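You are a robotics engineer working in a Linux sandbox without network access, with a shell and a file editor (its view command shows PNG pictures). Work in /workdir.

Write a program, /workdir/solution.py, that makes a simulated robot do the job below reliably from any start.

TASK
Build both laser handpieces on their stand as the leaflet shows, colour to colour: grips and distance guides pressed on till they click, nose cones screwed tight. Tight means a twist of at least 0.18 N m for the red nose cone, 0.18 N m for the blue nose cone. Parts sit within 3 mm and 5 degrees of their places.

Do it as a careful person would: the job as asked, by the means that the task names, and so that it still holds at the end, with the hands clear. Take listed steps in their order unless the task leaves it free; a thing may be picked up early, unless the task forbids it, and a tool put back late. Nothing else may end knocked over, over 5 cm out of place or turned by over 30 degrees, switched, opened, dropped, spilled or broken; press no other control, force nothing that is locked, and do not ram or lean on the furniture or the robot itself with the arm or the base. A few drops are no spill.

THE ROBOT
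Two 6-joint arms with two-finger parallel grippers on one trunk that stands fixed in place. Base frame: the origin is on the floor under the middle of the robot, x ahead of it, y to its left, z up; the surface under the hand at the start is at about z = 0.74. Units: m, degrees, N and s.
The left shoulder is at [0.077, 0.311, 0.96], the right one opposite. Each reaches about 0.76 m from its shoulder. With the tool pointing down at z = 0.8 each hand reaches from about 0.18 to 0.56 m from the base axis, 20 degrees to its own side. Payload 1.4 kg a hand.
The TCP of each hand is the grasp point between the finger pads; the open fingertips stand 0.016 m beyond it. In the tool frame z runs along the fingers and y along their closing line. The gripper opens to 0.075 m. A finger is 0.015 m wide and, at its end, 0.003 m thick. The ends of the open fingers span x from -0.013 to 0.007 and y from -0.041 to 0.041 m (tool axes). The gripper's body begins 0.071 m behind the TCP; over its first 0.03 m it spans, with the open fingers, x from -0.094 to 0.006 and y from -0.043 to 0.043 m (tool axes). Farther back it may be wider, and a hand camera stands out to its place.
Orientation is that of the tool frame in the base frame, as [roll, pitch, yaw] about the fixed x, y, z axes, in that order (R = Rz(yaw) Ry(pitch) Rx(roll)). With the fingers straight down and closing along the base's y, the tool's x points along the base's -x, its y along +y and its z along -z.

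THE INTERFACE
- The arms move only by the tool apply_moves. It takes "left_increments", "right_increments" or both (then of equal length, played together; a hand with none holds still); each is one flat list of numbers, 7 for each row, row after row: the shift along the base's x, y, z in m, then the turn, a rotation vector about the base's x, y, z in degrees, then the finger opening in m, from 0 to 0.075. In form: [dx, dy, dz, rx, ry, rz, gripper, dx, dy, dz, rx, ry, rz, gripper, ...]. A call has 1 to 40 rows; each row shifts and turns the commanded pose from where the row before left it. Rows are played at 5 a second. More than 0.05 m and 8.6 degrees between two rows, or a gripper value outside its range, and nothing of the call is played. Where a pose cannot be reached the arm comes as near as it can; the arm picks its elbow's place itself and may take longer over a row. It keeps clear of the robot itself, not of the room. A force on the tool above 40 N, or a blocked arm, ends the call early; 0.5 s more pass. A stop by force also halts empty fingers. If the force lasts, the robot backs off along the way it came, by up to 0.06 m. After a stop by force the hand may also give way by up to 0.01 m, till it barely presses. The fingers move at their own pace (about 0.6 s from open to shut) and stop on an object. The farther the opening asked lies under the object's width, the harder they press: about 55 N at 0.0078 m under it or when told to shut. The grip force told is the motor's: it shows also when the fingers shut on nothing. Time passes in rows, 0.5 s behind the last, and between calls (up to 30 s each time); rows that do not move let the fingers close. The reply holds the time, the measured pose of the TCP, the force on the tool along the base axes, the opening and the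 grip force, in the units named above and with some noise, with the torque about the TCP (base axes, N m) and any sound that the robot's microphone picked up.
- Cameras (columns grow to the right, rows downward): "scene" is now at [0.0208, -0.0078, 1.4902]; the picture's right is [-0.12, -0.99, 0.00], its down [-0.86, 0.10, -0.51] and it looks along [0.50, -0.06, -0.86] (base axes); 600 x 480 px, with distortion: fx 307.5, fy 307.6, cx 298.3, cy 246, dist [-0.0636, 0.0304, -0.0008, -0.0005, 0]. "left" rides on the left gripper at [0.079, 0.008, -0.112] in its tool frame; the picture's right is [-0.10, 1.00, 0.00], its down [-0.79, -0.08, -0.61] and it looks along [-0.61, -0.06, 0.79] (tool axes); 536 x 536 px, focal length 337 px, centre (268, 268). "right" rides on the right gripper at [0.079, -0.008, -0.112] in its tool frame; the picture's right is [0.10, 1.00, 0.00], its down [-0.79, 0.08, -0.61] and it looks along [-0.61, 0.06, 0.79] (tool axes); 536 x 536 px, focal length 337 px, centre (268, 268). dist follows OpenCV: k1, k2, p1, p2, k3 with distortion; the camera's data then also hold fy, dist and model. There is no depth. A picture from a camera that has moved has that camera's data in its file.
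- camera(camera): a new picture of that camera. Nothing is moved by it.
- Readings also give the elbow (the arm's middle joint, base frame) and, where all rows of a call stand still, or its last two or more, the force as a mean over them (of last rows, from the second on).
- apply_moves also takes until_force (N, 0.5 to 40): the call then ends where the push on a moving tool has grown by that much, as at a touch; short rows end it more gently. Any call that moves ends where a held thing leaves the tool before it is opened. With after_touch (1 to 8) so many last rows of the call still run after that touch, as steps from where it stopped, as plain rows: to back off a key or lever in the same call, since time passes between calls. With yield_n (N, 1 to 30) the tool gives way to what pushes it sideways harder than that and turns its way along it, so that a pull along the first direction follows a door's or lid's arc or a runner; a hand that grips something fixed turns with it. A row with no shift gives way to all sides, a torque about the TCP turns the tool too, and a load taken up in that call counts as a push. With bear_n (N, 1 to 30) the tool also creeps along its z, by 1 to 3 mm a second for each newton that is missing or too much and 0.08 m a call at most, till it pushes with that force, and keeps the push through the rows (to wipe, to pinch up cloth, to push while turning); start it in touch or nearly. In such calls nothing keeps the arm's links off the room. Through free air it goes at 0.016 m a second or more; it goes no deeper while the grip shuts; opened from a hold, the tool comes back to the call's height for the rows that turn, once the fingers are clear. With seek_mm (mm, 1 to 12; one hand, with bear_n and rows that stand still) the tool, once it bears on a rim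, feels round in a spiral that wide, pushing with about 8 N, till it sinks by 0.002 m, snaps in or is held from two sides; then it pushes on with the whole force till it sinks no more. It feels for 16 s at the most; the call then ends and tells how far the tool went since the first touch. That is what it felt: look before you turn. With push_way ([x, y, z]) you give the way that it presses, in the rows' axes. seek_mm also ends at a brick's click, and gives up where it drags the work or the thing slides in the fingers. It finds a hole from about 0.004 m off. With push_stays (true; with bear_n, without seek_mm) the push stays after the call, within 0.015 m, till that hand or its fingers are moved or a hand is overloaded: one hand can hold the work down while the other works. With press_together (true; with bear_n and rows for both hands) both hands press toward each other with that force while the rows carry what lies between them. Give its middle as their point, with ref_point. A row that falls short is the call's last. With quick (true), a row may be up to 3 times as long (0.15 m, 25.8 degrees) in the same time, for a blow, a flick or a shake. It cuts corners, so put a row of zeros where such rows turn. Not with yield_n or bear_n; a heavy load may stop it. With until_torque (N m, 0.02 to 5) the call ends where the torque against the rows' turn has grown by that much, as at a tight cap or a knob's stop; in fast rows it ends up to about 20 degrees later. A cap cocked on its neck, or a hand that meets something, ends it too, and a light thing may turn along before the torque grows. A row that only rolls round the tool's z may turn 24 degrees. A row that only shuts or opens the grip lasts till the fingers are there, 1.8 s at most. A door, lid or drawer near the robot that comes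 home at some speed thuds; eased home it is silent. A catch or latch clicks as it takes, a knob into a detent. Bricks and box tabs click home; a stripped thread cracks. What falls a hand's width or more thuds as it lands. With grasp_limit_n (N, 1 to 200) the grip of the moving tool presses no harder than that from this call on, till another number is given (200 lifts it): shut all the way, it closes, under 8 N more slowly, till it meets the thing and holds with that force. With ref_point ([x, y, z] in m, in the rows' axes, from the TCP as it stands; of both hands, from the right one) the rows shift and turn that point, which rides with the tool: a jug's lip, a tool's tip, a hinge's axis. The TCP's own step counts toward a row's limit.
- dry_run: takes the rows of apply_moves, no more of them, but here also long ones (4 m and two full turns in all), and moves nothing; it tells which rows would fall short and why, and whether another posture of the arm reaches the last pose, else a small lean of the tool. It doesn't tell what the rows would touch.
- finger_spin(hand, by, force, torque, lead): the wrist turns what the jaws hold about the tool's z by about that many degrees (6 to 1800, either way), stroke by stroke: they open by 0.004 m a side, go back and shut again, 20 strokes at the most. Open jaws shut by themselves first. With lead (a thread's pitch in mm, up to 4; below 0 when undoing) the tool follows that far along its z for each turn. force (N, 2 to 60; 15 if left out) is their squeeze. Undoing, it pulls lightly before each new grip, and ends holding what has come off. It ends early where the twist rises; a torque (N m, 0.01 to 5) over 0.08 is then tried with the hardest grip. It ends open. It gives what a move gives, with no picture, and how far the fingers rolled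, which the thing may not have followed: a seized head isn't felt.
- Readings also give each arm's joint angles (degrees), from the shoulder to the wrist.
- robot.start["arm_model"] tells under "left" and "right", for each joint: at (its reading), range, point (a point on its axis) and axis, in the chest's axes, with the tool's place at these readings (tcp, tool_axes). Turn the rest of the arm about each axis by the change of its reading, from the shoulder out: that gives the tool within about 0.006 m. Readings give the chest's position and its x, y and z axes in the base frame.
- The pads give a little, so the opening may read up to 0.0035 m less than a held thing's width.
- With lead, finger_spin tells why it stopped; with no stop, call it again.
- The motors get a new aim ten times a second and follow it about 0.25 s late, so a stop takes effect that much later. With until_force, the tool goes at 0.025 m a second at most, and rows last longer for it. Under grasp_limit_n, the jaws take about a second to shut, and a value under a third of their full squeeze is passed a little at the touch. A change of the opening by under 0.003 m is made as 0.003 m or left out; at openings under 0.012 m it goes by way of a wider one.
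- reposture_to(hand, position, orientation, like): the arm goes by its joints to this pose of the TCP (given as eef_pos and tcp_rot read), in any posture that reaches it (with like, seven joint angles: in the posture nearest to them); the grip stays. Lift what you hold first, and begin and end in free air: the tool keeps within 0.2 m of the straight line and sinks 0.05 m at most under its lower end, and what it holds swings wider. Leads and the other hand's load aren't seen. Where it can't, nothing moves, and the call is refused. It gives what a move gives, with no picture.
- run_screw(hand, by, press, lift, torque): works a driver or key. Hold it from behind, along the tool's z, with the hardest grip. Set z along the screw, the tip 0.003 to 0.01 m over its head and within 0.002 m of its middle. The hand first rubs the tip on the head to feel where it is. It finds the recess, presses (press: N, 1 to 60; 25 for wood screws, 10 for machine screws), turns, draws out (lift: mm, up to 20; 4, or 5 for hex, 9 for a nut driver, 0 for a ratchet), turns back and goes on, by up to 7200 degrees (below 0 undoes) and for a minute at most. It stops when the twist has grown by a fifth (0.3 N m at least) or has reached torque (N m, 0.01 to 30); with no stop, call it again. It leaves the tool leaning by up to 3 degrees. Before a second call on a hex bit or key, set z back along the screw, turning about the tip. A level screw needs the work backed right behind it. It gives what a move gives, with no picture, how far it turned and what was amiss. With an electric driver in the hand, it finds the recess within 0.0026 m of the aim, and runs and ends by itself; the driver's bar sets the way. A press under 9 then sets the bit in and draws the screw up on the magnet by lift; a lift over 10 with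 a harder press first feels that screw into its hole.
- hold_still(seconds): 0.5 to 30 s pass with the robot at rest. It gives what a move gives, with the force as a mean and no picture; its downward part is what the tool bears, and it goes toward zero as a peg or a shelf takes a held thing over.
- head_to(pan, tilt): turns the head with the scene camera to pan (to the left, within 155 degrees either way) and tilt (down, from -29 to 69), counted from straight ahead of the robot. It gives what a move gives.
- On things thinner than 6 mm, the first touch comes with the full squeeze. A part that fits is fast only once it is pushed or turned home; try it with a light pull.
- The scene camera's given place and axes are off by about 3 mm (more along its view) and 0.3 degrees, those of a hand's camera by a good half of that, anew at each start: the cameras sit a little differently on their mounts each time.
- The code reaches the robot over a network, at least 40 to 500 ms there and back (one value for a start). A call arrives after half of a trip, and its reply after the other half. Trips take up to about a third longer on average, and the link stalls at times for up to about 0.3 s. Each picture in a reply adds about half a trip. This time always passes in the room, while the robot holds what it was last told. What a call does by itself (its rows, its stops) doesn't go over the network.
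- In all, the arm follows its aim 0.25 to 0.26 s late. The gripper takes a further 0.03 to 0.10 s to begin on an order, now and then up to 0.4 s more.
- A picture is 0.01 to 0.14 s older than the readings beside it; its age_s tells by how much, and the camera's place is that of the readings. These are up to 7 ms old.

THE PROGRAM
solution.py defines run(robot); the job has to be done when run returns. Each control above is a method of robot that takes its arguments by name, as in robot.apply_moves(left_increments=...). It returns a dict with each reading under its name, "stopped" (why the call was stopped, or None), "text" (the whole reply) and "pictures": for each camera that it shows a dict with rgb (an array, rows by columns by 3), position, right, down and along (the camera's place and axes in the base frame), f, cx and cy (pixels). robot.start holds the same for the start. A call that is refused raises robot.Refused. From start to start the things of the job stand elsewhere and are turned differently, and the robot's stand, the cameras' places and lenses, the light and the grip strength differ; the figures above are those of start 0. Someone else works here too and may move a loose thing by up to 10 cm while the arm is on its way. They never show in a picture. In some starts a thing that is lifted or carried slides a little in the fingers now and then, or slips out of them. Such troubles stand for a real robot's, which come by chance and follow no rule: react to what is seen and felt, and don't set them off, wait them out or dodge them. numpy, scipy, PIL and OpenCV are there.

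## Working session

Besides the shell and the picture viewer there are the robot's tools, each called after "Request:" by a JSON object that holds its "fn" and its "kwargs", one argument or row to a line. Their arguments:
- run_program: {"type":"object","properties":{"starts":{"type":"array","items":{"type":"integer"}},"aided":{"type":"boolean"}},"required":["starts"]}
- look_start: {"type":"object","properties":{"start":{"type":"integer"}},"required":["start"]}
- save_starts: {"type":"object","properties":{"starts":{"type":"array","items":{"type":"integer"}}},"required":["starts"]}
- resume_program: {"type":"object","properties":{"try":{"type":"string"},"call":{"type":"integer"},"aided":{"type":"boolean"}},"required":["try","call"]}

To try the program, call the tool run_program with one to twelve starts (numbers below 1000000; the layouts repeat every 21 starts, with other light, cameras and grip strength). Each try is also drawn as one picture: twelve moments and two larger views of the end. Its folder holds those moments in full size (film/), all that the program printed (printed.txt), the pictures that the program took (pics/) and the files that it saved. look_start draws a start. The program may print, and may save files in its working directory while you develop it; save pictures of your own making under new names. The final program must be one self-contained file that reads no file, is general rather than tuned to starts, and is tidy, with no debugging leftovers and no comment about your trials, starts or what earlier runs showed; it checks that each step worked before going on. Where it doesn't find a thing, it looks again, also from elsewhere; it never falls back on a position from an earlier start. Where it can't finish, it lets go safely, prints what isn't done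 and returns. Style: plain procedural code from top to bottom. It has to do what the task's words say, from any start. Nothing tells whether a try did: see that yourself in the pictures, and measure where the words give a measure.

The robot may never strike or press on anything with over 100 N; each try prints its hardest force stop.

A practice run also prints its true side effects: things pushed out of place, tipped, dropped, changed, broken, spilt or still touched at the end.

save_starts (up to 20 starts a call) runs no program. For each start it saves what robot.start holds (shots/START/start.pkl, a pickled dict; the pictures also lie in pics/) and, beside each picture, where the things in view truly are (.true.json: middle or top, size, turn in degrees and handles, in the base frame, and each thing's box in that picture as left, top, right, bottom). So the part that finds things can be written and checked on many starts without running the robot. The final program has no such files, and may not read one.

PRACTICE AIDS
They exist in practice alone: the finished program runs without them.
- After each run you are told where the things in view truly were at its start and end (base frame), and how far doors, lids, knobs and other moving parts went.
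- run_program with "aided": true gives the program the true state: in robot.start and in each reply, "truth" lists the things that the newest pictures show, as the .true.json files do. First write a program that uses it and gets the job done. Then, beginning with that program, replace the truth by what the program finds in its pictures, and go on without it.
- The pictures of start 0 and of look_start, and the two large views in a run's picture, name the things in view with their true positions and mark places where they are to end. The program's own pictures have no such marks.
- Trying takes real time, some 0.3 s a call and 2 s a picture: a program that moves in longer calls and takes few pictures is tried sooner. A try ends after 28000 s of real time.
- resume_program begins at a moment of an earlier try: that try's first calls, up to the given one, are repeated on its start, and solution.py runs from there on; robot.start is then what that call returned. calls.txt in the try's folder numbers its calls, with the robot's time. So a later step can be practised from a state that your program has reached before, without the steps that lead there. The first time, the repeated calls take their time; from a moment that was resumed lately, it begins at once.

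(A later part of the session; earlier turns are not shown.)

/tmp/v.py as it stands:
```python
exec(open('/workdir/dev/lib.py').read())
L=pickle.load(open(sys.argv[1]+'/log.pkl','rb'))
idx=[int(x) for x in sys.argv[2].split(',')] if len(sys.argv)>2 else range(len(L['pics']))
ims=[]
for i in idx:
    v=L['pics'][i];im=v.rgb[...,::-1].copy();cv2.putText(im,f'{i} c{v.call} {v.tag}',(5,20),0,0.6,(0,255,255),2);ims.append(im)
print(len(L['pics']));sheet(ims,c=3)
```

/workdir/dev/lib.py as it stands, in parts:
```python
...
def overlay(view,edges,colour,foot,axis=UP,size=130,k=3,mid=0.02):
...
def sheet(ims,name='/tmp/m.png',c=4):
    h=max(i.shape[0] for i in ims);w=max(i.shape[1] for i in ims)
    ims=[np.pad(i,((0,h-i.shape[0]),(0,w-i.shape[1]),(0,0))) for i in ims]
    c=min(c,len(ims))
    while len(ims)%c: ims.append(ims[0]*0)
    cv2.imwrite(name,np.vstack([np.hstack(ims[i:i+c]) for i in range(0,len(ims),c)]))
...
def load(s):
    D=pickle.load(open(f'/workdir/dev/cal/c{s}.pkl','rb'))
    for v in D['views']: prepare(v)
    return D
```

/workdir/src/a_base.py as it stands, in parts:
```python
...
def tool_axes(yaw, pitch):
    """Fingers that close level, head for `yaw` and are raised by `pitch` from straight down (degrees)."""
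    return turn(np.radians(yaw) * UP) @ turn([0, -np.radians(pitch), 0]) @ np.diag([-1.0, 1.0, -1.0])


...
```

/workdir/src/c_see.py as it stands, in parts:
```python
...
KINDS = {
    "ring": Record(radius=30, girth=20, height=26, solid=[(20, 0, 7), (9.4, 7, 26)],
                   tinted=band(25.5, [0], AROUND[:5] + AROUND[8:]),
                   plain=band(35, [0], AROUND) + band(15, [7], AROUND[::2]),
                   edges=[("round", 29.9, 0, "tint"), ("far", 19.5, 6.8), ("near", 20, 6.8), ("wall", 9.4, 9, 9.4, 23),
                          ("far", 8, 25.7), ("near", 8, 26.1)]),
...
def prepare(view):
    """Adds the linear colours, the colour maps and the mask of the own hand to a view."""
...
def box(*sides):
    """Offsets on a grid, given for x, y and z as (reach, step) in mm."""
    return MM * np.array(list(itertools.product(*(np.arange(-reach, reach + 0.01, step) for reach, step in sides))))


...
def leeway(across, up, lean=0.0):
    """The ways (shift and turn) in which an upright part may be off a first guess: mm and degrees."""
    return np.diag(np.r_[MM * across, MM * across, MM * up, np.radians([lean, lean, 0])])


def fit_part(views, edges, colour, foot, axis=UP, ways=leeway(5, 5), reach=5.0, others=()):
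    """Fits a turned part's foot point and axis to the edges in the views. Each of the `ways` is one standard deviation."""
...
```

Request:
{"fn": "run_program", "kwargs": {
  "starts": [6,0,3],
  "aided": true
}}

```text
start 6: the program ran to its end; ended at 305 s after 193 calls; force stops 0; side effects: hp lens blue is still touched; picture: runs/014_start6/film.png
truly, at the start (base frame, m): handpiece stand middle [0.493, -0.038, 0.762], turned -91.0 degrees; red focus lens middle [0.43, -0.245, 0.757], turned -90.0 degrees; tip lens middle [0.475, -0.265, 0.752], turned -90.0 degrees; blue focus lens middle [0.43, -0.335, 0.757], turned -90.0 degrees; tip lens middle [0.475, -0.315, 0.752], turned -90.0 degrees; red handpiece grip middle [0.518, 0.181, 0.792], turned -89.0 degrees; red nose cone middle [0.437, 0.27, 0.77], turned -89.0 degrees; red distance guide middle [0.52, -0.348, 0.771], turned -90.0 degrees; blue handpiece grip middle [0.517, 0.271, 0.792], turned -89.0 degrees; blue nose cone middle [0.438, 0.18, 0.77], turned -89.0 degrees; blue distance guide middle [0.52, -0.232, 0.771], turned -90.0 degrees; optics tray middle [0.475, -0.29, 0.747], turned -90.0 degrees; grip tray middle [0.478, 0.225, 0.747], turned -89.0 degrees; handpiece leaflet middle [0.704, -0.019, 0.873], turned -85.0 degrees
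truly, at the end (base frame, m): handpiece stand middle [0.493, -0.038, 0.762], turned -91.0 degrees; red focus lens middle [0.5, 0.019, 0.865], turned -64.0 degrees; tip lens middle [0.475, -0.265, 0.752], turned -90.0 degrees; blue focus lens middle [0.498, -0.097, 0.865], turned -60.0 degrees; tip lens middle [0.475, -0.315, 0.752], turned -90.0 degrees; red handpiece grip middle [0.5, 0.019, 0.816], turned -106.0 degrees; red distance guide middle [0.52, -0.348, 0.771], turned -90.0 degrees; blue handpiece grip middle [0.497, -0.097, 0.816], turned -129.0 degrees; blue nose cone middle [0.239, 0.06, 0.759], turned -126.0 degrees; blue distance guide middle [0.52, -0.232, 0.771], turned -90.0 degrees; handpiece leaflet middle [0.704, -0.019, 0.873], turned -85.0 degrees; optics tray middle [0.475, -0.29, 0.747], turned -90.0 degrees; grip tray middle [0.478, 0.225, 0.747], turned -89.0 degrees
[0.3 0.4] F [ 2.2  0.3 -0.5] T [-0.02  0.01 -0.05] w 20.1 50.3
in-1 e [ 1.12 -0.07  0.29] tilt [0.1 0.5] F [ 3.3 -0.1  0.4] T [0.01 0.06 0.01] w 20.1 50.3
in-3 e [ 0.24 -0.09 -2.47] tilt [0.2 0.5] F [ 2.6 -0.2 -0.1] T [0.01 0.06 0.02] w 20.1 50.0
in-5 e [-0.28 -0.07 -5.87] tilt [0.3 0.5] F [ 3.4 -0.6  0.1] T [ 0.04  0.06 -0.03] w 20.1 50.2
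push3 e [-1.21  0.02 -8.44] tilt [0.5 0.4] F [ 0.8 -0.2  2. ] T [-0.02  0.03  0.  ] w 20.1 49.6
push5 e [ -1.2   -0.07 -13.18] tilt [0.8 0.2] F [-0.1  0.   4.3] T [0.   0.   0.04] w 20.1 49.8
push7 e [ -1.4   -0.04 -13.88] tilt [0.9 0.1] F [-1.9  0.7  6.5] T [-0.07  0.12 -0.02] w 20.1 50.0
  truth blue focus lens [0.497, -0.097, 0.865] -58.0 0 [0.852, 0.878]
push1 e [ -0.88   0.19 -12.34] tilt [0.6 0.1] F [3.9 0.3 2.7] T [-0.03  0.08  0.  ] w 20.1 49.9
 e  tilt [0.9 0. ] F [ 2.2 -0.1  0.9] T [-0.01 -0.    0.01] w 39.9 0.0
spot focus blue [0.25 0.08 0.23] 0.94 0.77 [0.36 0.22 0.43]
  truth blue focus lens [0.497, -0.097, 0.865] -59.0 0 [0.852, 0.878]
park True
checkpoint focus 169
===== cone blue
choose [  2.85  35.    -5.34 -41.85]
spot cone blue [ 0.84 -0.33 -0.22] 0.60 0.77 [0.37 0.09 0.29]
spot cone blue [-0.52 -0.06  0.22] 0.59 0.74 [0.43 0.08 0.16]
grasp [-0.75  0.3   0.18]
held [ 1.65 -0.19 -2.54] [-0.03 -2.66  0.02] 0.11 [1.2  0.31 0.36]
pick False
 e  tilt [1.  0.3] F [ 0.3 -0.1 -2. ] T [ 0.   -0.04  0.03] w 33.8 50.1
   #181 heard: thud | stopped in row 25 (left hand): the held thing left the tool; the commanded pose is now the measured one
travel False
held [1.29 0.26 0.03] [ 0.01 -0.38 -0.01] 0.09 [1.65 1.42 1.21]
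spot grip blue [ 1.   -0.19 -0.11] 0.85 0.77 [0.19 0.19 0.27]
hover8 e [ 0.06 -0.5  12.21] tilt [ 0.6 -0.8] F [-2.6 -0.6  0.2] T [0.01 0.06 0.04] w 0.0 34.6
hover5 e [ 1.05 -0.34 11.87] tilt [ 0.5 -0.9] F [-4.7 -0.   0.4] T [ 0.01 -0.   -0.01] w 0.0 33.8
hover3 e [ 4.98 -0.72 11.71] tilt [ 0.1 -0.9] F [-2.1 -1.1  2.4] T [-0.   -0.01 -0.02] w 0.0 34.5
in1 e [ 5.96 -1.65 11.36] tilt [-0.1 -0.4] F [-2.8 -1.4  3.2] T [0.08 0.   0.04] w 0.0 34.2
push3 e [ 4.72 -1.42 11.52] tilt [-0.8  0.1] F [5.  0.7 4.8] T [-0.03  0.06 -0.02] w 0.0 34.1
push5 e [ 4.54 -1.41 11.  ] tilt [-0.8  0.1] F [ 1.9 -0.2  4.6] T [-0.01 -0.02 -0.04] w 0.0 35.0
push7 e [ 4.45 -1.44 10.67] tilt [-1.   0.1] F [1.7 0.1 7.7] T [-0.   -0.08 -0.03] w 0.0 33.6
  truth blue nose cone [0.239, 0.06, 0.759] -126.0 106 [0.728, 0.79]
push1 e [ 3.19 -1.57 12.25] tilt [-0.7  0.2] F [0.3 0.1 0.4] T [-0.   -0.04 -0.01] w 0.0 34.4
checkpoint cone 193

start 0: the program ran to its end; ended at 279 s after 191 calls; force stops 0; side effects: hp cone red is still touched; picture: runs/014_start0/film.png
truly, at the start (base frame, m): handpiece stand middle [0.516, 0.048, 0.762], turned 168.0 degrees; red focus lens middle [0.48, -0.195, 0.757], turned -90.0 degrees; tip lens middle [0.525, -0.215, 0.752], turned -90.0 degrees; blue focus lens middle [0.48, -0.285, 0.757], turned -90.0 degrees; tip lens middle [0.525, -0.265, 0.752], turned -90.0 degrees; red handpiece grip middle [0.565, 0.215, 0.792], turned -90.0 degrees; red nose cone middle [0.485, 0.305, 0.77], turned -90.0 degrees; red distance guide middle [0.57, -0.298, 0.771], turned -90.0 degrees; blue handpiece grip middle [0.565, 0.305, 0.792], turned -90.0 degrees; blue nose cone middle [0.485, 0.215, 0.77], turned -90.0 degrees; blue distance guide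 middle [0.57, -0.182, 0.771], turned -90.0 degrees; grip tray middle [0.525, 0.26, 0.747], turned -90.0 degrees; optics tray middle [0.525, -0.24, 0.747], turned -90.0 degrees
truly, at the end (base frame, m): handpiece stand middle [0.516, 0.048, 0.762], turned 168.0 degrees; tip lens middle [0.525, -0.215, 0.752], turned -90.0 degrees; blue focus lens middle [0.51, -0.111, 0.751], turned 166.0 degrees; tip lens middle [0.525, -0.265, 0.752], turned -90.0 degrees; red handpiece grip middle [0.571, 0.03, 0.816], turned -107.0 degrees; red nose cone middle [0.546, 0.039, 0.892], turned -120.0 degrees; red distance guide middle [0.57, -0.298, 0.771], turned -90.0 degrees; blue handpiece grip middle [0.458, 0.054, 0.816], turned -122.0 degrees; blue nose cone middle [0.485, 0.215, 0.77], turned -90.0 degrees; blue distance guide middle [0.57, -0.182, 0.771], turned -90.0 degrees; handpiece leaflet middle [0.764, 0.104, 0.873], turned -90.0 degrees; grip tray middle [0.525, 0.26, 0.747], turned -90.0 degrees; optics tray middle [0.525, -0.241, 0.747], turned -90.0 degrees
1 0.6] T [-0.01  0.03 -0.03] w 20.0 54.6
in-1 e [-0.25  0.35 -0.13] tilt [1.9 0.6] F [-4.7  0.7  0.1] T [0. 0. 0.] w 20.0 55.2
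in-3 e [ 0.63  0.31 -4.23] tilt [2.1 0.7] F [-6.2 -0.6 -0.6] T [-0.01 -0.03 -0.07] w 20.0 55.4
in-5 e [-0.06  0.62 -4.52] tilt [2.3 0.7] F [-4.9 -1.5 -1.3] T [ 0.04 -0.03  0.  ] w 20.0 55.3
push3 e [  0.29   0.27 -11.28] tilt [0.7 0.3] F [4.5 0.5 6.4] T [-0.05  0.13  0.03] w 20.0 55.5
push5 e [  0.27   0.08 -12.49] tilt [0.1 0.3] F [-0.4 -0.1  5.7] T [-0.04  0.13 -0.02] w 20.0 55.4
push7 e [  0.29   0.07 -13.28] tilt [0.2 0.3] F [-0.1  1.   7.9] T [-0.03  0.16  0.02] w 20.0 54.8
  truth red focus lens [0.571, 0.03, 0.865] -69.0 2 [0.852, 0.879]
push1 e [  1.04   0.21 -11.08] tilt [-0.2  0.3] F [2.4 0.2 3.1] T [-0.05  0.08  0.03] w 20.0 54.6
 e  tilt [0.4 0.2] F [ 1.6 -0.5  0.7] T [0.01 0.02 0.03] w 40.0 0.1
spot focus red [2.3  1.57 0.11] 0.78 0.77 [0.69 0.5  0.36]
  truth red focus lens [0.571, 0.03, 0.865] -69.0 0 [0.852, 0.878]
park True
checkpoint focus 166
===== cone red
choose [  2.    30.     0.19 -27.83]
spot cone red [ 1.06  0.11 -0.08] 0.63 0.77 [0.34 0.08 0.31]
spot cone red [-0.73 -0.05  0.14] 0.72 0.77 [0.29 0.06 0.15]
grasp [-0.41 -0.47 -0.03]
held [-2.54  0.01  0.36] [ 0.19 -1.15 -0.11] 0.85 [0.39 0.17 0.15]
pick True
 e  tilt [-0.4  0.2] F [-1.3 -0.7 -1.1] T [ 0.02 -0.02  0.06] w 38.0 54.5
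travel False
   #180 heard: thud
held [ 0.03 -0.04  0.01] [ 0.03  0.07 -0.02] 0.92 [0.3  0.23 0.14]
spot grip red [-0.22  0.12 -0.39] 0.80 0.59 [0.33 0.19 0.34]
hover8 e [-26.42  -2.92   1.79] tilt [0.3 0.5] F [-9.2 -1.6  2.1] T [ 0.03 -0.06 -0.02] w 38.0 55.0
hover5 e [-25.14  -2.98   2.28] tilt [2.1 0.6] F [-13.   -0.7   2.3] T [-0.02 -0.1   0.02] w 38.0 54.8
hover3 e [-23.81  -2.91   2.49] tilt [3.  0.8] F [-17.4  -1.8   4.1] T [ 0.04 -0.06  0.01] w 38.0 54.2
in1 e [-22.35  -2.84   2.99] tilt [3.9 0.8] F [-20.   -2.5   8.1] T [-0.01 -0.12  0.04] w 38.0 55.1
in-1 e [-21.34  -2.94   3.19] tilt [4.7 0.8] F [-12.6  -1.9  14. ] T [0.03 0.01 0.03] w 38.0 54.2
push3 e [-26.2   -3.07   2.74] tilt [5.  0.8] F [-3.2  0.3  7.7] T [ 0.02 -0.1  -0.05] w 38.0 54.9
push5 e [-26.37  -2.9    2.33] tilt [5.  0.7] F [-5.9 -0.6  7.6] T [ 0.   -0.16 -0.05] w 38.0 54.5
push7 e [-26.68  -2.74   1.92] tilt [5.  0.6] F [-4.9  0.2 11. ] T [ 0.03 -0.1  -0.02] w 38.0 54.4
  truth red nose cone [0.546, 0.039, 0.892] -120.0 6 [0.864, 0.92]
push1 e [-25.98  -2.91   2.93] tilt [4.7 0.7] F [-3.  -0.1  5.3] T [ 0.05 -0.07 -0.02] w 38.0 54.7
checkpoint cone 191

start 3: the program ran to its end; ended at 329 s after 188 calls; force stops 0; side effects: hp cone blue is still touched; picture: runs/014_start3/film.png
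truly, at the start (base frame, m): handpiece stand middle [0.446, 0.066, 0.762], turned -76.0 degrees; red focus lens middle [0.48, -0.145, 0.757], turned -90.0 degrees; tip lens middle [0.525, -0.165, 0.752], turned -90.0 degrees; blue focus lens middle [0.48, -0.235, 0.757], turned -90.0 degrees; tip lens middle [0.525, -0.215, 0.752], turned -90.0 degrees; red handpiece grip middle [0.565, 0.286, 0.792], turned -88.0 degrees; red nose cone middle [0.483, 0.374, 0.77], turned -88.0 degrees; red distance guide middle [0.57, -0.248, 0.771], turned -90.0 degrees; blue handpiece grip middle [0.563, 0.376, 0.792], turned -88.0 degrees; blue nose cone middle [0.485, 0.284, 0.77], turned -88.0 degrees; blue distance guide middle [0.57, -0.132, 0.771], turned -90.0 degrees; grip tray middle [0.524, 0.33, 0.747], turned -88.0 degrees; optics tray middle [0.525, -0.19, 0.747], turned -90.0 degrees
truly, at the end (base frame, m): handpiece stand middle [0.446, 0.066, 0.762], turned -76.0 degrees; red focus lens middle [0.437, 0.123, 0.865], turned -60.0 degrees; tip lens middle [0.525, -0.165, 0.752], turned -90.0 degrees; tip lens middle [0.525, -0.215, 0.752], turned -90.0 degrees; red handpiece grip middle [0.437, 0.123, 0.816], turned -114.0 degrees; red distance guide middle [0.57, -0.248, 0.771], turned -90.0 degrees; blue handpiece grip middle [0.466, 0.011, 0.816], turned -134.0 degrees; blue nose cone middle [0.466, 0.011, 0.884], turned -122.0 degrees; blue distance guide middle [0.57, -0.132, 0.771], turned -90.0 degrees; optics tray middle [0.525, -0.19, 0.747], turned -90.0 degrees; grip tray middle [0.524, 0.33, 0.747], turned -88.0 degrees; handpiece leaflet middle [0.784, 0.186, 0.873], turned -95.0 degrees
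e [0.18 0.05 1.97] tilt [1.7 0.5] F [-4.1 -0.9 -1. ] T [-0.03 -0.04 -0.03] w 20.0 52.0
in-3 e [0.43 0.09 3.87] tilt [1.8 0.5] F [0.6 0.8 0.5] T [-0.02  0.01  0.  ] w 20.0 52.0
push3 e [  0.12  -0.   -11.28] tilt [1.3 0.5] F [ 6.4 -0.2  1.6] T [0.   0.   0.03] w 20.0 52.2
push5 e [ -0.22   0.07 -12.65] tilt [0.5 0.5] F [4.  0.4 5.4] T [-0.03  0.02  0.01] w 20.0 52.7
push7 e [ -0.34   0.44 -13.16] tilt [0.4 0.4] F [2.  0.8 7.3] T [ 0.03  0.08 -0.02] w 20.0 51.7
  truth blue focus lens [0.466, 0.011, 0.865] -62.0 1 [0.852, 0.878]
push1 e [  0.14   0.48 -12.2 ] tilt [0.1 0.3] F [ 3.  -0.   3.6] T [0.02 0.05 0.02] w 20.0 52.3
 e  tilt [0.1 0.3] F [ 0.2 -0.2  0.4] T [ 0.   -0.01 -0.03] w 40.0 0.0
spot focus blue [0.05 0.73 0.14] 0.64 0.77 [0.34 0.3  0.45]
  truth blue focus lens [0.466, 0.011, 0.865] -62.0 0 [0.852, 0.878]
park True
checkpoint focus 161
===== cone blue
choose [  1.13  15.    -2.39 -35.61]
spot cone blue [ 0.78 -0.35  0.32] 0.67 0.73 [0.25 0.08 0.36]
spot cone blue [-0.17  0.33 -0.13] 0.81 0.76 [0.22 0.06 0.21]
grasp [0.33 0.59 0.47]
held [-2.92 -0.01  0.23] [ 0.14 -0.02 -0.04] 0.89 [0.32 0.18 0.26]
pick True
 e  tilt [0.5 0.1] F [ 0.5 -0.7 -1.3] T [ 0.02 -0.04 -0.01] w 37.9 51.8
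travel True
held [ 0.05 -0.04 -0.71] [ 0.12 -0.63 -0.03] 0.90 [0.23 0.24 0.22]
spot grip blue [-0.78 -1.72 -0.29] 0.81 0.76 [0.16 0.15 0.38]
hover8 e [-0.28  1.38  7.93] tilt [-0.3  0.1] F [ 4.8 -0.5  0.2] T [-0.02  0.02  0.  ] w 37.9 51.2
hover5 e [0.12 0.37 6.89] tilt [-0.5  0.1] F [ 3.9  0.4 -0.4] T [ 0.01 -0.05  0.02] w 37.9 52.3
hover3 e [-0.45 -0.1   3.7 ] tilt [-0.4  0.1] F [2.9 0.8 1. ] T [-0.    0.02  0.01] w 37.9 52.0
in1 e [ 0.09 -0.2   3.37] tilt [-0.5  0.1] F [2.9 0.  0. ] T [-0.02  0.03  0.02] w 37.9 52.3
in-1 e [ 0.28 -0.36  0.17] tilt [-0.6  0.1] F [ 4.  -0.1  0.6] T [-0.03  0.03  0.01] w 37.9 52.0
in-3 e [ 1.09 -0.33 -0.75] tilt [-0.8  0.1] F [ 4.3 -0.5 -0.3] T [-0.01  0.07  0.01] w 37.9 52.0
in-5 e [ 0.85 -0.18 -4.75] tilt [-0.9  0. ] F [ 3.4  0.9 -0.6] T [-0.23  0.07  0.01] w 37.9 51.9
push3 e [ 0.32 -0.21 -5.9 ] tilt [-0.2  0.1] F [-4.2  0.2  1.1] T [-0.08 -0.17 -0.03] w 37.9 51.6
push5 e [ 0.29 -0.21 -6.38] tilt [-0.   0.1] F [-2.  -0.1  4.6] T [-0.06 -0.07 -0.07] w 37.9 52.6
push7 e [ 0.1  -0.23 -6.49] tilt [0.  0.1] F [-0.4  0.1  6.7] T [-0.02 -0.01 -0.07] w 37.9 52.2
  truth blue nose cone [0.466, 0.011, 0.884] -123.0 0 [0.858, 0.91]
push1 e [ 0.63 -0.28 -5.4 ] tilt [-0.2  0.1] F [0.4 0.8 2.1] T [ 0.01  0.06 -0.03] w 37.9 51.8
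checkpoint cone 188
```

```bash
cd /workdir && for s in 6 0 3; do echo START $s; grep -v "^hover[85]\|^ e  tilt\|^push1 \|^pick True\|^travel True" runs/014_start$s/printed.txt | sed 's/ T \[.*\] w/ w/' | cut -c1-120 | awk '/===== cone/{exit}1' ; done | head -230
```

```text
START 6
[('ring', 'red', 0.82), ('ring', 'blue', 0.75), ('grip', 'red', 0.86), ('grip', 'blue', 0.8), ('cone', 'red', 0.71), ('c
checkpoint found 30
===== grip blue
choose [  2.   30.   -3.6 -41.9]
spot grip blue [ 0.62  0.1  -0.74] 0.81 0.77 [0.24 0.06 0.28]
spot grip blue [ 0.68  0.11 -0.22] 0.67 0.77 [0.23 0.06 0.21]
grasp [-0.06  0.03 -0.92]
held [-1.18 -0.54 -0.06] [ 0.22 -0.62 -0.13] 0.78 [0.32 0.11 0.45]
held [-0.14 -0.06  0.7 ] [-0.03  0.34  0.02] 0.73 [0.23 0.26 0.51]
spot ring blue [ 2.38 -1.72  0.09] 0.37 0.77 [0.31 0.32 0.48]
hover3 e [-5.31 -0.18  2.41] tilt [ 2.5 -1. ] F [-3.   0.2 -0.8] w 33.8 49.8
in1 e [-4.07 -0.74  2.05] tilt [ 2.3 -0.8] F [-0.6 -1.2 -0.7] w 33.8 49.6
in-1 e [ 0.08 -0.69  0.74] tilt [ 1.6 -0.9] F [ 0.8  0.  -1. ] w 33.8 50.0
in-3 e [ 0.14 -0.68  0.34] tilt [ 1.6 -0.9] F [-2.4 -0.7  0.2] w 33.8 49.8
push4 e [15.77 -0.58  0.81] tilt [-3.5 -0.6] F [-6.3 -0.2 -1.1] w 33.8 49.7
push6 e [ -0.6   -0.88 -17.32] tilt [ 0.6 -0.4] F [-3.  -0.3 -0.5] w 33.8 49.2
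push8 e [ -0.94  -0.3  -19.23] tilt [ 0.  -0.5] F [2.6 0.2 8.1] w 33.8 49.9
push12 e [ -1.67  -0.15 -20.49] tilt [ 0.2 -0.5] F [-0.2 -0.4 11.8] w 33.8 49.5
   #62 heard: snap
push15 e [  0.6   -0.22 -22.17] tilt [-0.2 -0.5] F [-1.2 -0.7 14.2] w 33.8 49.6
  truth blue handpiece grip [0.497, -0.097, 0.816] -129.0 0 [0.767, 0.864]
push6 e [  1.87  -0.71 -20.1 ] tilt [-0.4 -0.4] F [1.1 0.  6.6] w 33.8 49.8
spot grip blue [ 1.65 -1.95  1.03] 0.78 0.77 [0.21 0.21 0.27]
  truth blue handpiece grip [0.497, -0.097, 0.816] -129.0 0 [0.767, 0.864]
===== grip red
choose [  1.33  20.   -14.39 -32.22]
spot grip red [ 0.65 -0.56 -0.32] 0.88 0.77 [0.21 0.09 0.33]
spot grip red [ 0.27  0.13 -0.61] 0.78 0.77 [0.2  0.08 0.23]
grasp [-0.57  0.25 -0.57]
held [-0.04  0.   -0.43] [-0.21 -0.68  0.08] 0.86 [0.27 0.13 0.54]
held [-0.13 -0.11  0.48] [ 0.06  0.16 -0.02] 0.90 [0.23 0.2  0.52]
spot ring red [ 0.58 -0.33  0.37] 1.00 0.77 [0.21 0.16 0.42]
hover3 e [0.56 0.43 5.47] tilt [-0.6 -0.8] F [-0.8  0.5  0.1] w 33.8 50.0
in1 e [0.13 0.41 2.68] tilt [-0.6 -0.8] F [ 0.  -0.4 -0.3] w 33.8 49.6
in-1 e [ 0.86  0.07 -0.02] tilt [-0.7 -0.8] F [0.2 0.8 0.3] w 33.8 50.2
in-3 e [ 0.36  0.09 -3.1 ] tilt [-0.7 -0.8] F [-0.1  0.4  0. ] w 33.8 49.6
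in-5 e [ 0.    0.06 -5.01] tilt [-0.6 -0.8] F [0.7 0.4 0.2] w 33.8 49.5
push4 e [ -0.87  -0.29 -11.01] tilt [-0.  -0.7] F [-1.1 -0.3  0.6] w 33.8 50.0
push6 e [ -1.9   -0.25 -17.52] tilt [ 0.4 -0.7] F [-1.2  0.1  5.3] w 33.8 49.9
push8 e [ -1.62  -0.25 -18.15] tilt [ 0.1 -0.7] F [ 4.3 -0.4  8.4] w 33.8 49.6
push12 e [ -1.89  -0.29 -18.94] tilt [ 0.2 -0.7] F [ 0.8  0.8 13.7] w 33.8 50.0
   #100 heard: snap
push15 e [ -1.87  -0.05 -20.25] tilt [ 0.2 -0.6] F [ 1.  -0.9 15.4] w 33.8 50.2
  truth red handpiece grip [0.5, 0.019, 0.816] -106.0 0 [0.767, 0.864]
push6 e [ -0.78  -0.41 -19.11] tilt [-0.  -0.5] F [2.1 0.1 6.2] w 33.8 49.6
spot grip red [ 0.65 -0.7  -0.07] 0.84 0.77 [0.19 0.14 0.33]
  truth red handpiece grip [0.5, 0.019, 0.816] -106.0 0 [0.767, 0.864]
park True
checkpoint grips 107
===== focus red
choose [ 1.33 20.    8.39 35.47]
spot focus red [-0.2  -0.25 -0.01] 0.90 0.77 [0.31 0.09 0.36]
spot focus red [-0.02 -0.29 -0.17] 0.81 0.75 [0.34 0.1  0.33]
grasp [0.69 0.08 0.62]
held [-1.87  0.16 -0.39] [ 0.1  -1.24 -0.04] 0.82 [0.47 0.14 0.44]
travel False
held [-0.09 -0.06  0.35] [ 0.07  0.27 -0.02] 0.79 [0.43 0.32 0.39]
spot grip red [-1.76  1.11 -0.41] 0.90 0.77 [0.24 0.2  0.37]
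hover3 e [-0.48  1.19  3.8 ] tilt [-2.8  0.3] F [-5.6  0.7 -1.1] w 20.1 50.4
in1 e [-0.05  0.76  0.74] tilt [-1.7  0.6] F [-7.  -0.8 -1.7] w 20.1 49.9
in-1 e [1.4  0.78 0.43] tilt [-1.8  0.6] F [ 0.  -0.1 -0.3] w 20.1 50.5
in-3 e [ 0.58  0.21 -0.68] tilt [-1.3  0.8] F [-3.3  0.4 -0.2] w 20.1 50.2
in-5 e [ 0.69  0.12 -0.86] tilt [-1.3  0.9] F [-1.5 -0.4  1.5] w 20.1 50.0
push3 e [ 1.59  0.36 -1.51] tilt [-0.3  0.2] F [-5.5  0.5 -0.2] w 20.1 50.2
push5 e [ 1.69  0.46 -8.1 ] tilt [0.  0.2] F [ 2.  -0.3  2.2] w 20.1 50.1
push7 e [  1.34   0.73 -12.66] tilt [0.3 0.1] F [-3.1  1.1  4.4] w 20.1 50.3
  truth red focus lens [0.5, 0.019, 0.865] -64.0 1 [0.852, 0.878]
spot focus red [ 1.15  1.04 -0.23] 0.73 0.77 [0.4  0.33 0.43]
  truth red focus lens [0.5, 0.019, 0.865] -64.0 0 [0.852, 0.878]
===== focus blue
choose [ 1.   15.   -5.33 24.4 ]
spot focus blue [-0.09 -0.59 -0.15] 0.82 0.77 [0.31 0.07 0.39]
spot focus blue [-0.09 -0.28 -0.38] 0.68 0.77 [0.34 0.08 0.37]
grasp [ 0.83 -0.05 -0.06]
held [-0.2   0.06 -0.84] [ 0.04 -0.32 -0.01] 0.74 [0.45 0.1  0.51]
held [0.4  0.24 0.33] [-0.02  1.26  0.  ] 0.82 [0.41 0.24 0.49]
spot grip blue [-1.3   2.35 -0.44] 0.90 0.63 [0.17 0.11 0.39]
hover3 e [-0.88  0.42  3.27] tilt [0.5 0.4] F [-0.5  0.1 -0.4] w 20.1 50.0
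in1 e [0.05 0.33 3.33] tilt [0.3 0.4] F [ 2.2  0.3 -0.5] w 20.1 50.3
in-1 e [ 1.12 -0.07  0.29] tilt [0.1 0.5] F [ 3.3 -0.1  0.4] w 20.1 50.3
in-3 e [ 0.24 -0.09 -2.47] tilt [0.2 0.5] F [ 2.6 -0.2 -0.1] w 20.1 50.0
in-5 e [-0.28 -0.07 -5.87] tilt [0.3 0.5] F [ 3.4 -0.6  0.1] w 20.1 50.2
push3 e [-1.21  0.02 -8.44] tilt [0.5 0.4] F [ 0.8 -0.2  2. ] w 20.1 49.6
push5 e [ -1.2   -0.07 -13.18] tilt [0.8 0.2] F [-0.1  0.   4.3] w 20.1 49.8
push7 e [ -1.4   -0.04 -13.88] tilt [0.9 0.1] F [-1.9  0.7  6.5] w 20.1 50.0
  truth blue focus lens [0.497, -0.097, 0.865] -58.0 0 [0.852, 0.878]
spot focus blue [0.25 0.08 0.23] 0.94 0.77 [0.36 0.22 0.43]
  truth blue focus lens [0.497, -0.097, 0.865] -59.0 0 [0.852, 0.878]
park True
checkpoint focus 169
START 0
[('ring', 'red', 0.83), ('ring', 'blue', 0.8), ('grip', 'red', 0.9), ('grip', 'blue', 0.88), ('cone', 'red', 0.81), ('co
checkpoint found 30
===== grip red
choose [  2.    30.    -9.87 -27.85]
spot grip red [ 0.64  0.12 -0.47] 0.91 0.77 [0.22 0.06 0.26]
spot grip red [ 0.33  0.13 -0.06] 0.84 0.77 [0.2  0.06 0.18]
grasp [ 0.54 -0.15  0.02]
held [-2.11 -0.3  -0.2 ] [ 0.06 -0.42 -0.03] 0.83 [0.27 0.12 0.41]
held [-0.15  0.11  0.63] [-0.08  0.25  0.05] 0.85 [0.22 0.15 0.39]
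spot ring red [ 2.14 -0.4   0.57] 0.95 0.77 [0.24 0.15 0.39]
hover3 e [-0.2   0.45  2.51] tilt [ 1.7 -0.6] F [-2.3  0.1 -0.2] w 33.6 54.8
in1 e [ 2.15 -0.23  1.79] tilt [ 1.3 -0.3] F [-8.4  1.  -1.2] w 33.6 54.8
in-1 e [ 1.77 -0.33  1.37] tilt [ 1.4 -0.3] F [-2.2  0.4 -0.6] w 33.6 55.3
in-3 e [ 0.57  0.41 -3.14] tilt [ 1.9 -0.4] F [-3.3 -0.5 -1.5] w 33.6 54.6
in-5 e [ 1.6   0.23 -4.06] tilt [ 1.9 -0.4] F [-3.8  0.1 -0.9] w 33.6 55.3
   #55 heard: snap
push4 e [ -0.9   -0.53 -19.54] tilt [ 0.7 -0.2] F [3.7 0.1 1.2] w 33.6 54.8
  truth red handpiece grip [0.571, 0.03, 0.816] -107.0 0 [0.767, 0.864]
spot grip red [ 0.02 -0.37  0.32] 0.88 0.77 [0.2  0.12 0.24]
  truth red handpiece grip [0.571, 0.03, 0.816] -107.0 0 [0.767, 0.864]
===== grip blue
choose [  1.    15.     0.07 -31.6 ]
spot grip blue [1.1  1.03 0.05] 0.90 0.77 [0.19 0.05 0.35]
spot grip blue [ 0.08 -0.3  -0.53] 0.76 0.77 [0.19 0.05 0.24]
grasp [-0.19 -0.55  0.11]
held [ 0.17 -0.29 -0.67] [ 0.14 -0.53 -0.04] 0.90 [0.24 0.09 0.56]
held [-0.06 -0.07  0.17] [ 0.15  0.05 -0.04] 0.84 [0.21 0.19 0.6 ]
spot ring blue [ 0.59 -0.34  0.19] 0.85 0.77 [0.17 0.14 0.42]
hover3 e [-0.47 -0.29  3.77] tilt [ 0.5 -0.1] F [0.9 0.5 0.5] w 33.9 54.4
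in1 e [ 0.05 -0.29  3.3 ] tilt [ 0.4 -0.1] F [ 0.7 -0.3  0.4] w 33.9 55.1
in-1 e [ 0.42 -0.26 -0.53] tilt [ 0.4 -0.1] F [ 0.3 -0.2 -0.7] w 33.9 55.0
in-3 e [-0.16  0.07 -5.91] tilt [ 0.3 -0.1] F [ 0.5  0.9 -0.7] w 33.9 55.2
in-5 e [-0.11  0.11 -5.9 ] tilt [ 0.3 -0.2] F [-1.1  0.4 -0.3] w 33.9 55.1
push4 e [ -0.26  -0.63 -11.75] tilt [0.1 0. ] F [ 1.3 -0.2 -0.7] w 33.9 55.5
push6 e [ -0.27  -0.31 -17.21] tilt [ 0.1 -0. ] F [2.9 0.8 4.6] w 33.9 55.8
push8 e [ -0.25   0.03 -17.66] tilt [-0.1 -0.1] F [ 2.5 -0.7  9. ] w 33.9 54.8
push12 e [ -0.6    0.14 -18.2 ] tilt [-0.  -0.1] F [ 1.3  0.5 12.3] w 33.9 54.8
push15 e [ -0.65   0.15 -18.7 ] tilt [-0.  -0.1] F [ 0.  -0.2 14.9] w 33.9 54.9
   #94 heard: snap
push18 e [ -1.4    0.02 -19.89] tilt [-0.  -0.1] F [ 0.9 -0.7 18.9] w 33.9 54.8
  truth blue handpiece grip [0.458, 0.054, 0.816] -122.0 0 [0.767, 0.864]
push6 e [ -0.24  -0.17 -18.64] tilt [-0.3 -0.1] F [-2.4  0.7  5.6] w 33.9 54.7
spot grip blue [-0.31  0.07  0.08] 0.83 0.76 [0.17 0.11 0.35]
  truth blue handpiece grip [0.458, 0.054, 0.816] -122.0 0 [0.767, 0.864]
park True
checkpoint grips 101
===== focus blue
choose [ 1.33 20.    1.53 40.87]
spot focus blue [0.37 0.07 0.02] 0.94 0.77 [0.31 0.07 0.35]
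spot focus blue [ 0.39 -0.36 -0.2 ] 0.84 0.77 [0.33 0.07 0.32]
grasp [-0.36 -0.22  0.81]
held [-0.74  0.31  0.17] [-0.09 -1.51  0.03] 0.70 [0.47 0.1  0.42]
held [-0.12  0.01 -0.15] [-0.01 -0.42  0.  ] 0.61 [0.38 0.38 0.54]
spot grip blue [2.35 2.08 0.23] 0.89 0.65 [0.16 0.16 0.37]
hover3 e [ 0.59 -0.01 -3.12] tilt [1.3 0.2] F [ 3.  -0.2 -0.3] w 20.0 54.8
in1 e [-0.56  0.2  10.67] tilt [0.7 0.2] F [-2.4 -1.7 -0.3] w 20.0 55.1
push3 e [-2.62  0.07  0.33] tilt [1.4 0.1] F [6.  0.  3.6] w 20.0 54.6
push5 e [-3.49  0.07 -0.98] tilt [0.9 0.1] F [3.5 0.2 6.4] w 20.0 55.4
push7 e [-3.59  0.06 -1.45] tilt [0.9 0.1] F [ 4.2 -0.5  9.3] w 20.0 55.0
  truth blue focus lens [0.456, 0.053, 0.876] -51.0 6 [0.862, 0.89]
spot focus blue [ 8.    6.42 -0.03] 0.27 0.77 [0.44 0.43 0.47]
  truth blue focus lens [0.461, 0.056, 0.872] -53.0 34 [0.855, 0.889]
===== focus red
choose [ 2.33 35.   13.41 32.01]
spot focus red [0.57 0.02 0.16] 0.95 0.77 [0.37 0.13 0.29]
spot focus red [ 0.15  0.29 -0.16] 0.81 0.77 [0.42 0.14 0.25]
grasp [-0.67  0.07 -0.05]
held [-0.35  0.27 -1.25] [-0.04  2.7   0.03] 0.76 [0.61 0.2  0.3 ]
held [-0.38  0.06  0.38] [-0.02 -0.63  0.01] 0.77 [0.55 0.4  0.28]
spot grip red [-1.79  0.74 -0.16] 0.91 0.77 [0.21 0.16 0.26]
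hover3 e [1.28 0.52 4.55] tilt [1.3 0.3] F [-6.9 -0.  -0.8] w 20.0 55.2
in1 e [1.57 0.68 2.46] tilt [1.4 0.3] F [1.2 0.1 0.6] w 20.0 54.6
in-1 e [-0.25  0.35 -0.13] tilt [1.9 0.6] F [-4.7  0.7  0.1] w 20.0 55.2
in-3 e [ 0.63  0.31 -4.23] tilt [2.1 0.7] F [-6.2 -0.6 -0.6] w 20.0 55.4
in-5 e [-0.06  0.62 -4.52] tilt [2.3 0.7] F [-4.9 -1.5 -1.3] w 20.0 55.3
push3 e [  0.29   0.27 -11.28] tilt [0.7 0.3] F [4.5 0.5 6.4] w 20.0 55.5
push5 e [  0.27   0.08 -12.49] tilt [0.1 0.3] F [-0.4 -0.1  5.7] w 20.0 55.4
push7 e [  0.29   0.07 -13.28] tilt [0.2 0.3] F [-0.1  1.   7.9] w 20.0 54.8
  truth red focus lens [0.571, 0.03, 0.865] -69.0 2 [0.852, 0.879]
spot focus red [2.3  1.57 0.11] 0.78 0.77 [0.69 0.5  0.36]
  truth red focus lens [0.571, 0.03, 0.865] -69.0 0 [0.852, 0.878]
park True
checkpoint focus 166
START 3
[('ring', 'red', 0.82), ('ring', 'blue', 0.72), ('grip', 'red', 0.89), ('grip', 'blue', 0.88), ('cone', 'red', 0.79), ('
checkpoint found 30
===== grip blue
choose [  1.02  15.     8.5  -35.85]
spot grip blue [0.04 0.01 0.56] 0.92 0.77 [0.19 0.05 0.34]
spot grip blue [ 0.24  0.12 -0.11] 0.85 0.77 [0.18 0.04 0.23]
grasp [-0.32 -0.41 -0.01]
held [-1.14 -0.66 -1.3 ] [ 0.5  -0.1  -0.13] 0.90 [0.26 0.09 0.57]
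held [-0.14 -0.03  0.93] [ 0.04  0.41 -0.01] 0.94 [0.2  0.2  0.57]
spot ring blue [ 0.79 -0.99  0.08] 0.55 0.77 [0.23 0.2  0.46]
hover3 e [-0.57 -0.14  2.5 ] tilt [ 0.6 -0.1] F [ 1.8 -0.2 -0.4] w 33.7 52.1
in1 e [-0.22 -0.34  2.4 ] tilt [ 0.6 -0.1] F [2.1 1.2 1.2] w 33.7 51.9
in-1 e [ 1.21 -0.29  1.38] tilt [ 0.3 -0.1] F [ 2.1  0.2 -0.1] w 33.7 52.3
in-3 e [ 0.09 -0.07 -4.  ] tilt [ 0.4 -0.1] F [ 2.6 -0.1  0. ] w 33.7 52.1
in-5 e [ 0.13 -0.31 -6.11] tilt [ 0.3 -0.1] F [ 2.6  0.4 -1.3] w 33.7 52.2
push4 e [ -0.66  -0.87 -12.08] tilt [0.4 0.1] F [ 0.7 -0.4  1.1] w 33.7 51.9
push6 e [ -1.68  -0.7  -19.12] tilt [0.6 0.1] F [-4.   1.1  3.9] w 33.7 52.0
push8 e [ -1.11  -0.58 -19.88] tilt [0.2 0. ] F [3.7 0.3 8.8] w 33.7 51.8
push12 e [ -1.5   -0.56 -20.88] tilt [0.3 0. ] F [ 1.4  0.1 13.2] w 33.7 52.1
   #57 heard: snap
push15 e [ -0.59  -1.95 -22.68] tilt [0.2 0.4] F [ 0.1  0.8 14.8] w 33.7 52.1
  truth blue handpiece grip [0.466, 0.011, 0.816] -134.0 0 [0.767, 0.864]
push6 e [  0.58  -1.98 -20.98] tilt [-0.1  0.4] F [ 1.6 -0.7  7.4] w 33.7 51.6
spot grip blue [ 0.33  0.27 -0.09] 0.79 0.77 [0.17 0.14 0.35]
  truth blue handpiece grip [0.466, 0.011, 0.816] -134.0 0 [0.767, 0.864]
===== grip red
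choose [  1.    15.    -1.74 -25.55]
spot grip red [ 0.36 -0.54  0.53] 0.93 0.77 [0.19 0.05 0.33]
spot grip red [-0.49  0.7  -0.18] 0.85 0.77 [0.18 0.04 0.23]
grasp [0.84 0.14 0.03]
held [-1.54 -0.07 -0.76] [-0.06 -0.25  0.02] 0.91 [0.26 0.09 0.57]
held [-0.23 -0.16  1.01] [ 0.08  0.36 -0.02] 0.92 [0.23 0.16 0.55]
spot ring red [ 0.73 -0.53  0.09] 1.00 0.77 [0.2  0.14 0.42]
hover3 e [-1.69 -0.17  3.94] tilt [-0.3 -0. ] F [ 2.2  0.4 -0.7] w 34.0 51.7
in1 e [2.66 0.16 3.05] tilt [-1.3 -0.1] F [ 3.1  0.3 -0.1] w 34.0 51.9
in-1 e [-0.56 -0.07 -1.4 ] tilt [-1.  -0.1] F [ 2.7 -0.  -1.4] w 34.0 52.5
in-3 e [ 0.06 -0.18 -1.72] tilt [-1.2 -0.1] F [ 2.7  0.3 -0.6] w 34.0 52.0
in-5 e [ 0.58 -0.37 -4.42] tilt [-1.6 -0.1] F [ 3.4  0.5 -0.4] w 34.0 52.1
push4 e [  0.02  -0.08 -11.59] tilt [-0.3 -0.1] F [-2.4 -0.6 -0.7] w 34.0 51.6
push6 e [ -1.15  -0.02 -18.59] tilt [ 0.3 -0.1] F [ 1.4 -0.7  4.4] w 34.0 52.0
push8 e [ -0.96  -0.04 -19.52] tilt [ 0.2 -0.1] F [2.5 0.4 8.7] w 34.0 51.5
push12 e [ -1.45  -0.45 -20.61] tilt [ 0.2 -0. ] F [-0.7  0.1 12.4] w 34.0 51.5
push15 e [ -1.55  -0.45 -21.18] tilt [ 0.3 -0. ] F [-0.6 -1.2 13.6] w 34.0 52.2
   #94 heard: snap
push18 e [ -0.3   -0.6  -22.47] tilt [0.1 0. ] F [-0.5  0.4 17.6] w 34.0 52.7
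  truth red handpiece grip [0.437, 0.123, 0.816] -114.0 0 [0.767, 0.864]
push6 e [  1.13  -0.54 -20.4 ] tilt [-0.2 -0. ] F [ 1.3 -0.2  7.1] w 34.2 52.6
spot grip red [-0.09 -0.15  0.12] 0.88 0.77 [0.18 0.11 0.36]
  truth red handpiece grip [0.437, 0.123, 0.816] -114.0 0 [0.767, 0.864]
park True
checkpoint grips 101
===== focus red
choose [ 1.73 25.   20.42 48.46]
spot focus red [ 0.81  0.23 -0.29] 0.89 0.77 [0.31 0.15 0.34]
```

```bash
cd /workdir && python /tmp/v.py runs/014_start6 -6,-5,-4,-3,-9,-7
```

```text
43
```

View /tmp/m.png

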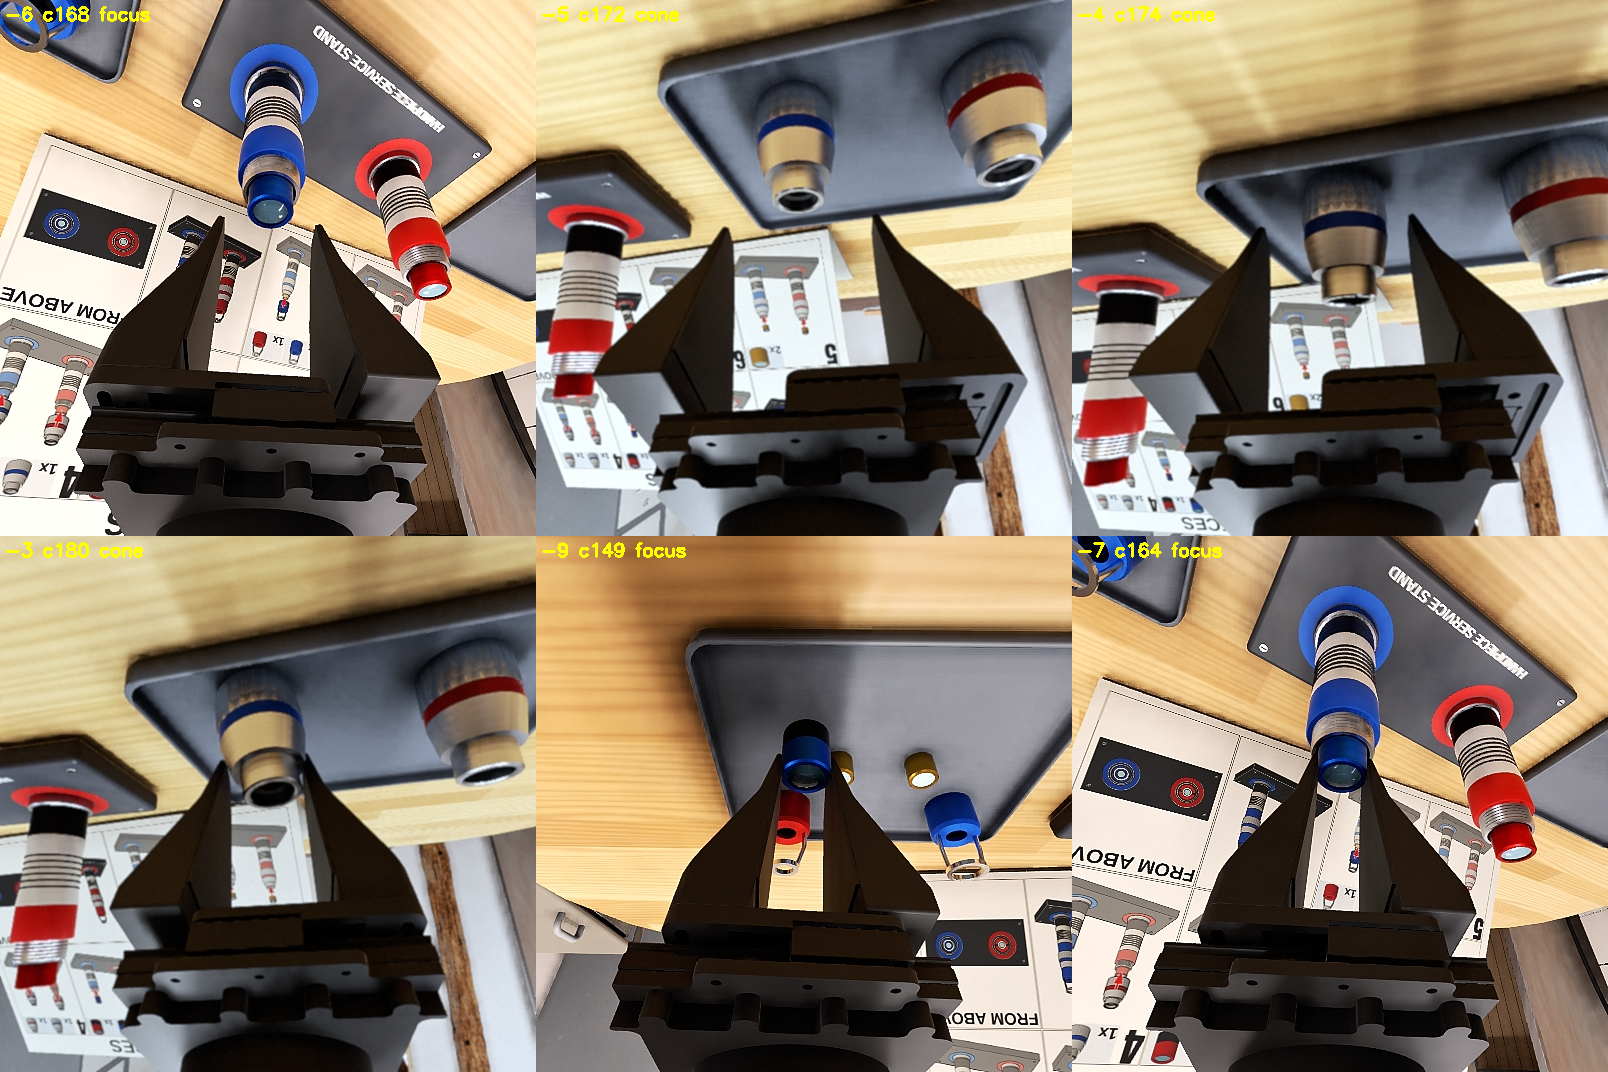

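```bash
cd /workdir && sed -n 170,184p runs/014_start6/calls.txt | cut -c1-260; cat > /tmp/t.py <<'E'
exec(open('/workdir/dev/lib.py').read())
L=pickle.load(open('runs/014_start6/log.pkl','rb'))
v=prepare(L['pics'][-3]);h=v.held;K=KINDS['cone']
best=[]
for d in box((9,3),(0,1),(24,4)):
    f=fit_part([v],K.edges,'blue',v.tool+v.tool_axes@(h.own+d),v.tool_axes@h.own_axis,leeway(3,3,5),6)
    best.append((f.support,f.share,f.foot,f.axis))
best.sort(key=lambda b:-b[0])
for b in best[:3]: print(b[:2],b[2]*1000,v.tool_axes.T@(b[2]-v.tool)*1000,h.own*1000,np.degrees(b[3]))
print([p for p in L['pics'][-4].parts if p[0]=='cone'])
sheet([overlay(v,K.edges,'blue',best[0][2],best[0][3],200,3)])
E
python /tmp/t.py
```

```text
170 269.0 s apply_moves
171 273.8 s apply_moves
172 274.0 s camera
173 276.1 s apply_moves
174 276.3 s camera
175 277.6 s apply_moves
176 278.8 s apply_moves
177 279.9 s apply_moves
178 281.3 s apply_moves
179 283.2 s apply_moves
180 283.4 s camera
181 289.9 s apply_moves
182 291.3 s apply_moves
183 292.7 s apply_moves
184 292.9 s camera
(np.float32(52.587692), np.float32(0.40452072)) [452.28 178.11 752.94] [ 9.79  0.33 45.06] [ 7.85  0.   20.55] [ 0.65  1.32 57.27]
(np.float32(49.929317), np.float32(0.3811398)) [451.9  178.15 752.85] [10.15  0.33 44.92] [ 7.85  0.   20.55] [ 2.05  1.26 57.24]
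(np.float32(48.903923), np.float32(0.37331238)) [453.42 178.1  752.63] [ 9.03  0.42 45.97] [ 7.85  0.   20.55] [-0.76  1.35 57.27]
[('cone', 'red', array([0.44, 0.27, 0.75])), ('cone', 'blue', array([0.44, 0.18, 0.75]))]
```

```bash
cd /workdir && cat > solution.py <<'E'
def run(robot):
    def show(r):
        t=[(t['centre'],t['tilt'],t['foot_top_z']) for t in r.get('truth',[]) if t['name']=='blue nose cone']
        print(r['left_eef_pos'],r['left_grip_width'],r['left_finger_force'],t)
    show(robot.start);show(robot.camera(camera='left'))
    show(robot.apply_moves(left_increments=[0]*7,grasp_limit_n=200));show(robot.camera(camera='left'))
    for i in range(7):
        show(robot.apply_moves(left_increments=[0,0,0.008,0,0,0,0]));show(robot.camera(camera='left'))
    for i in range(3):
        show(robot.apply_moves(left_increments=[0,-0.01,0.01,0,0,0,0]*4));show(robot.camera(camera='left'))
E
```

```text
(no output)
```

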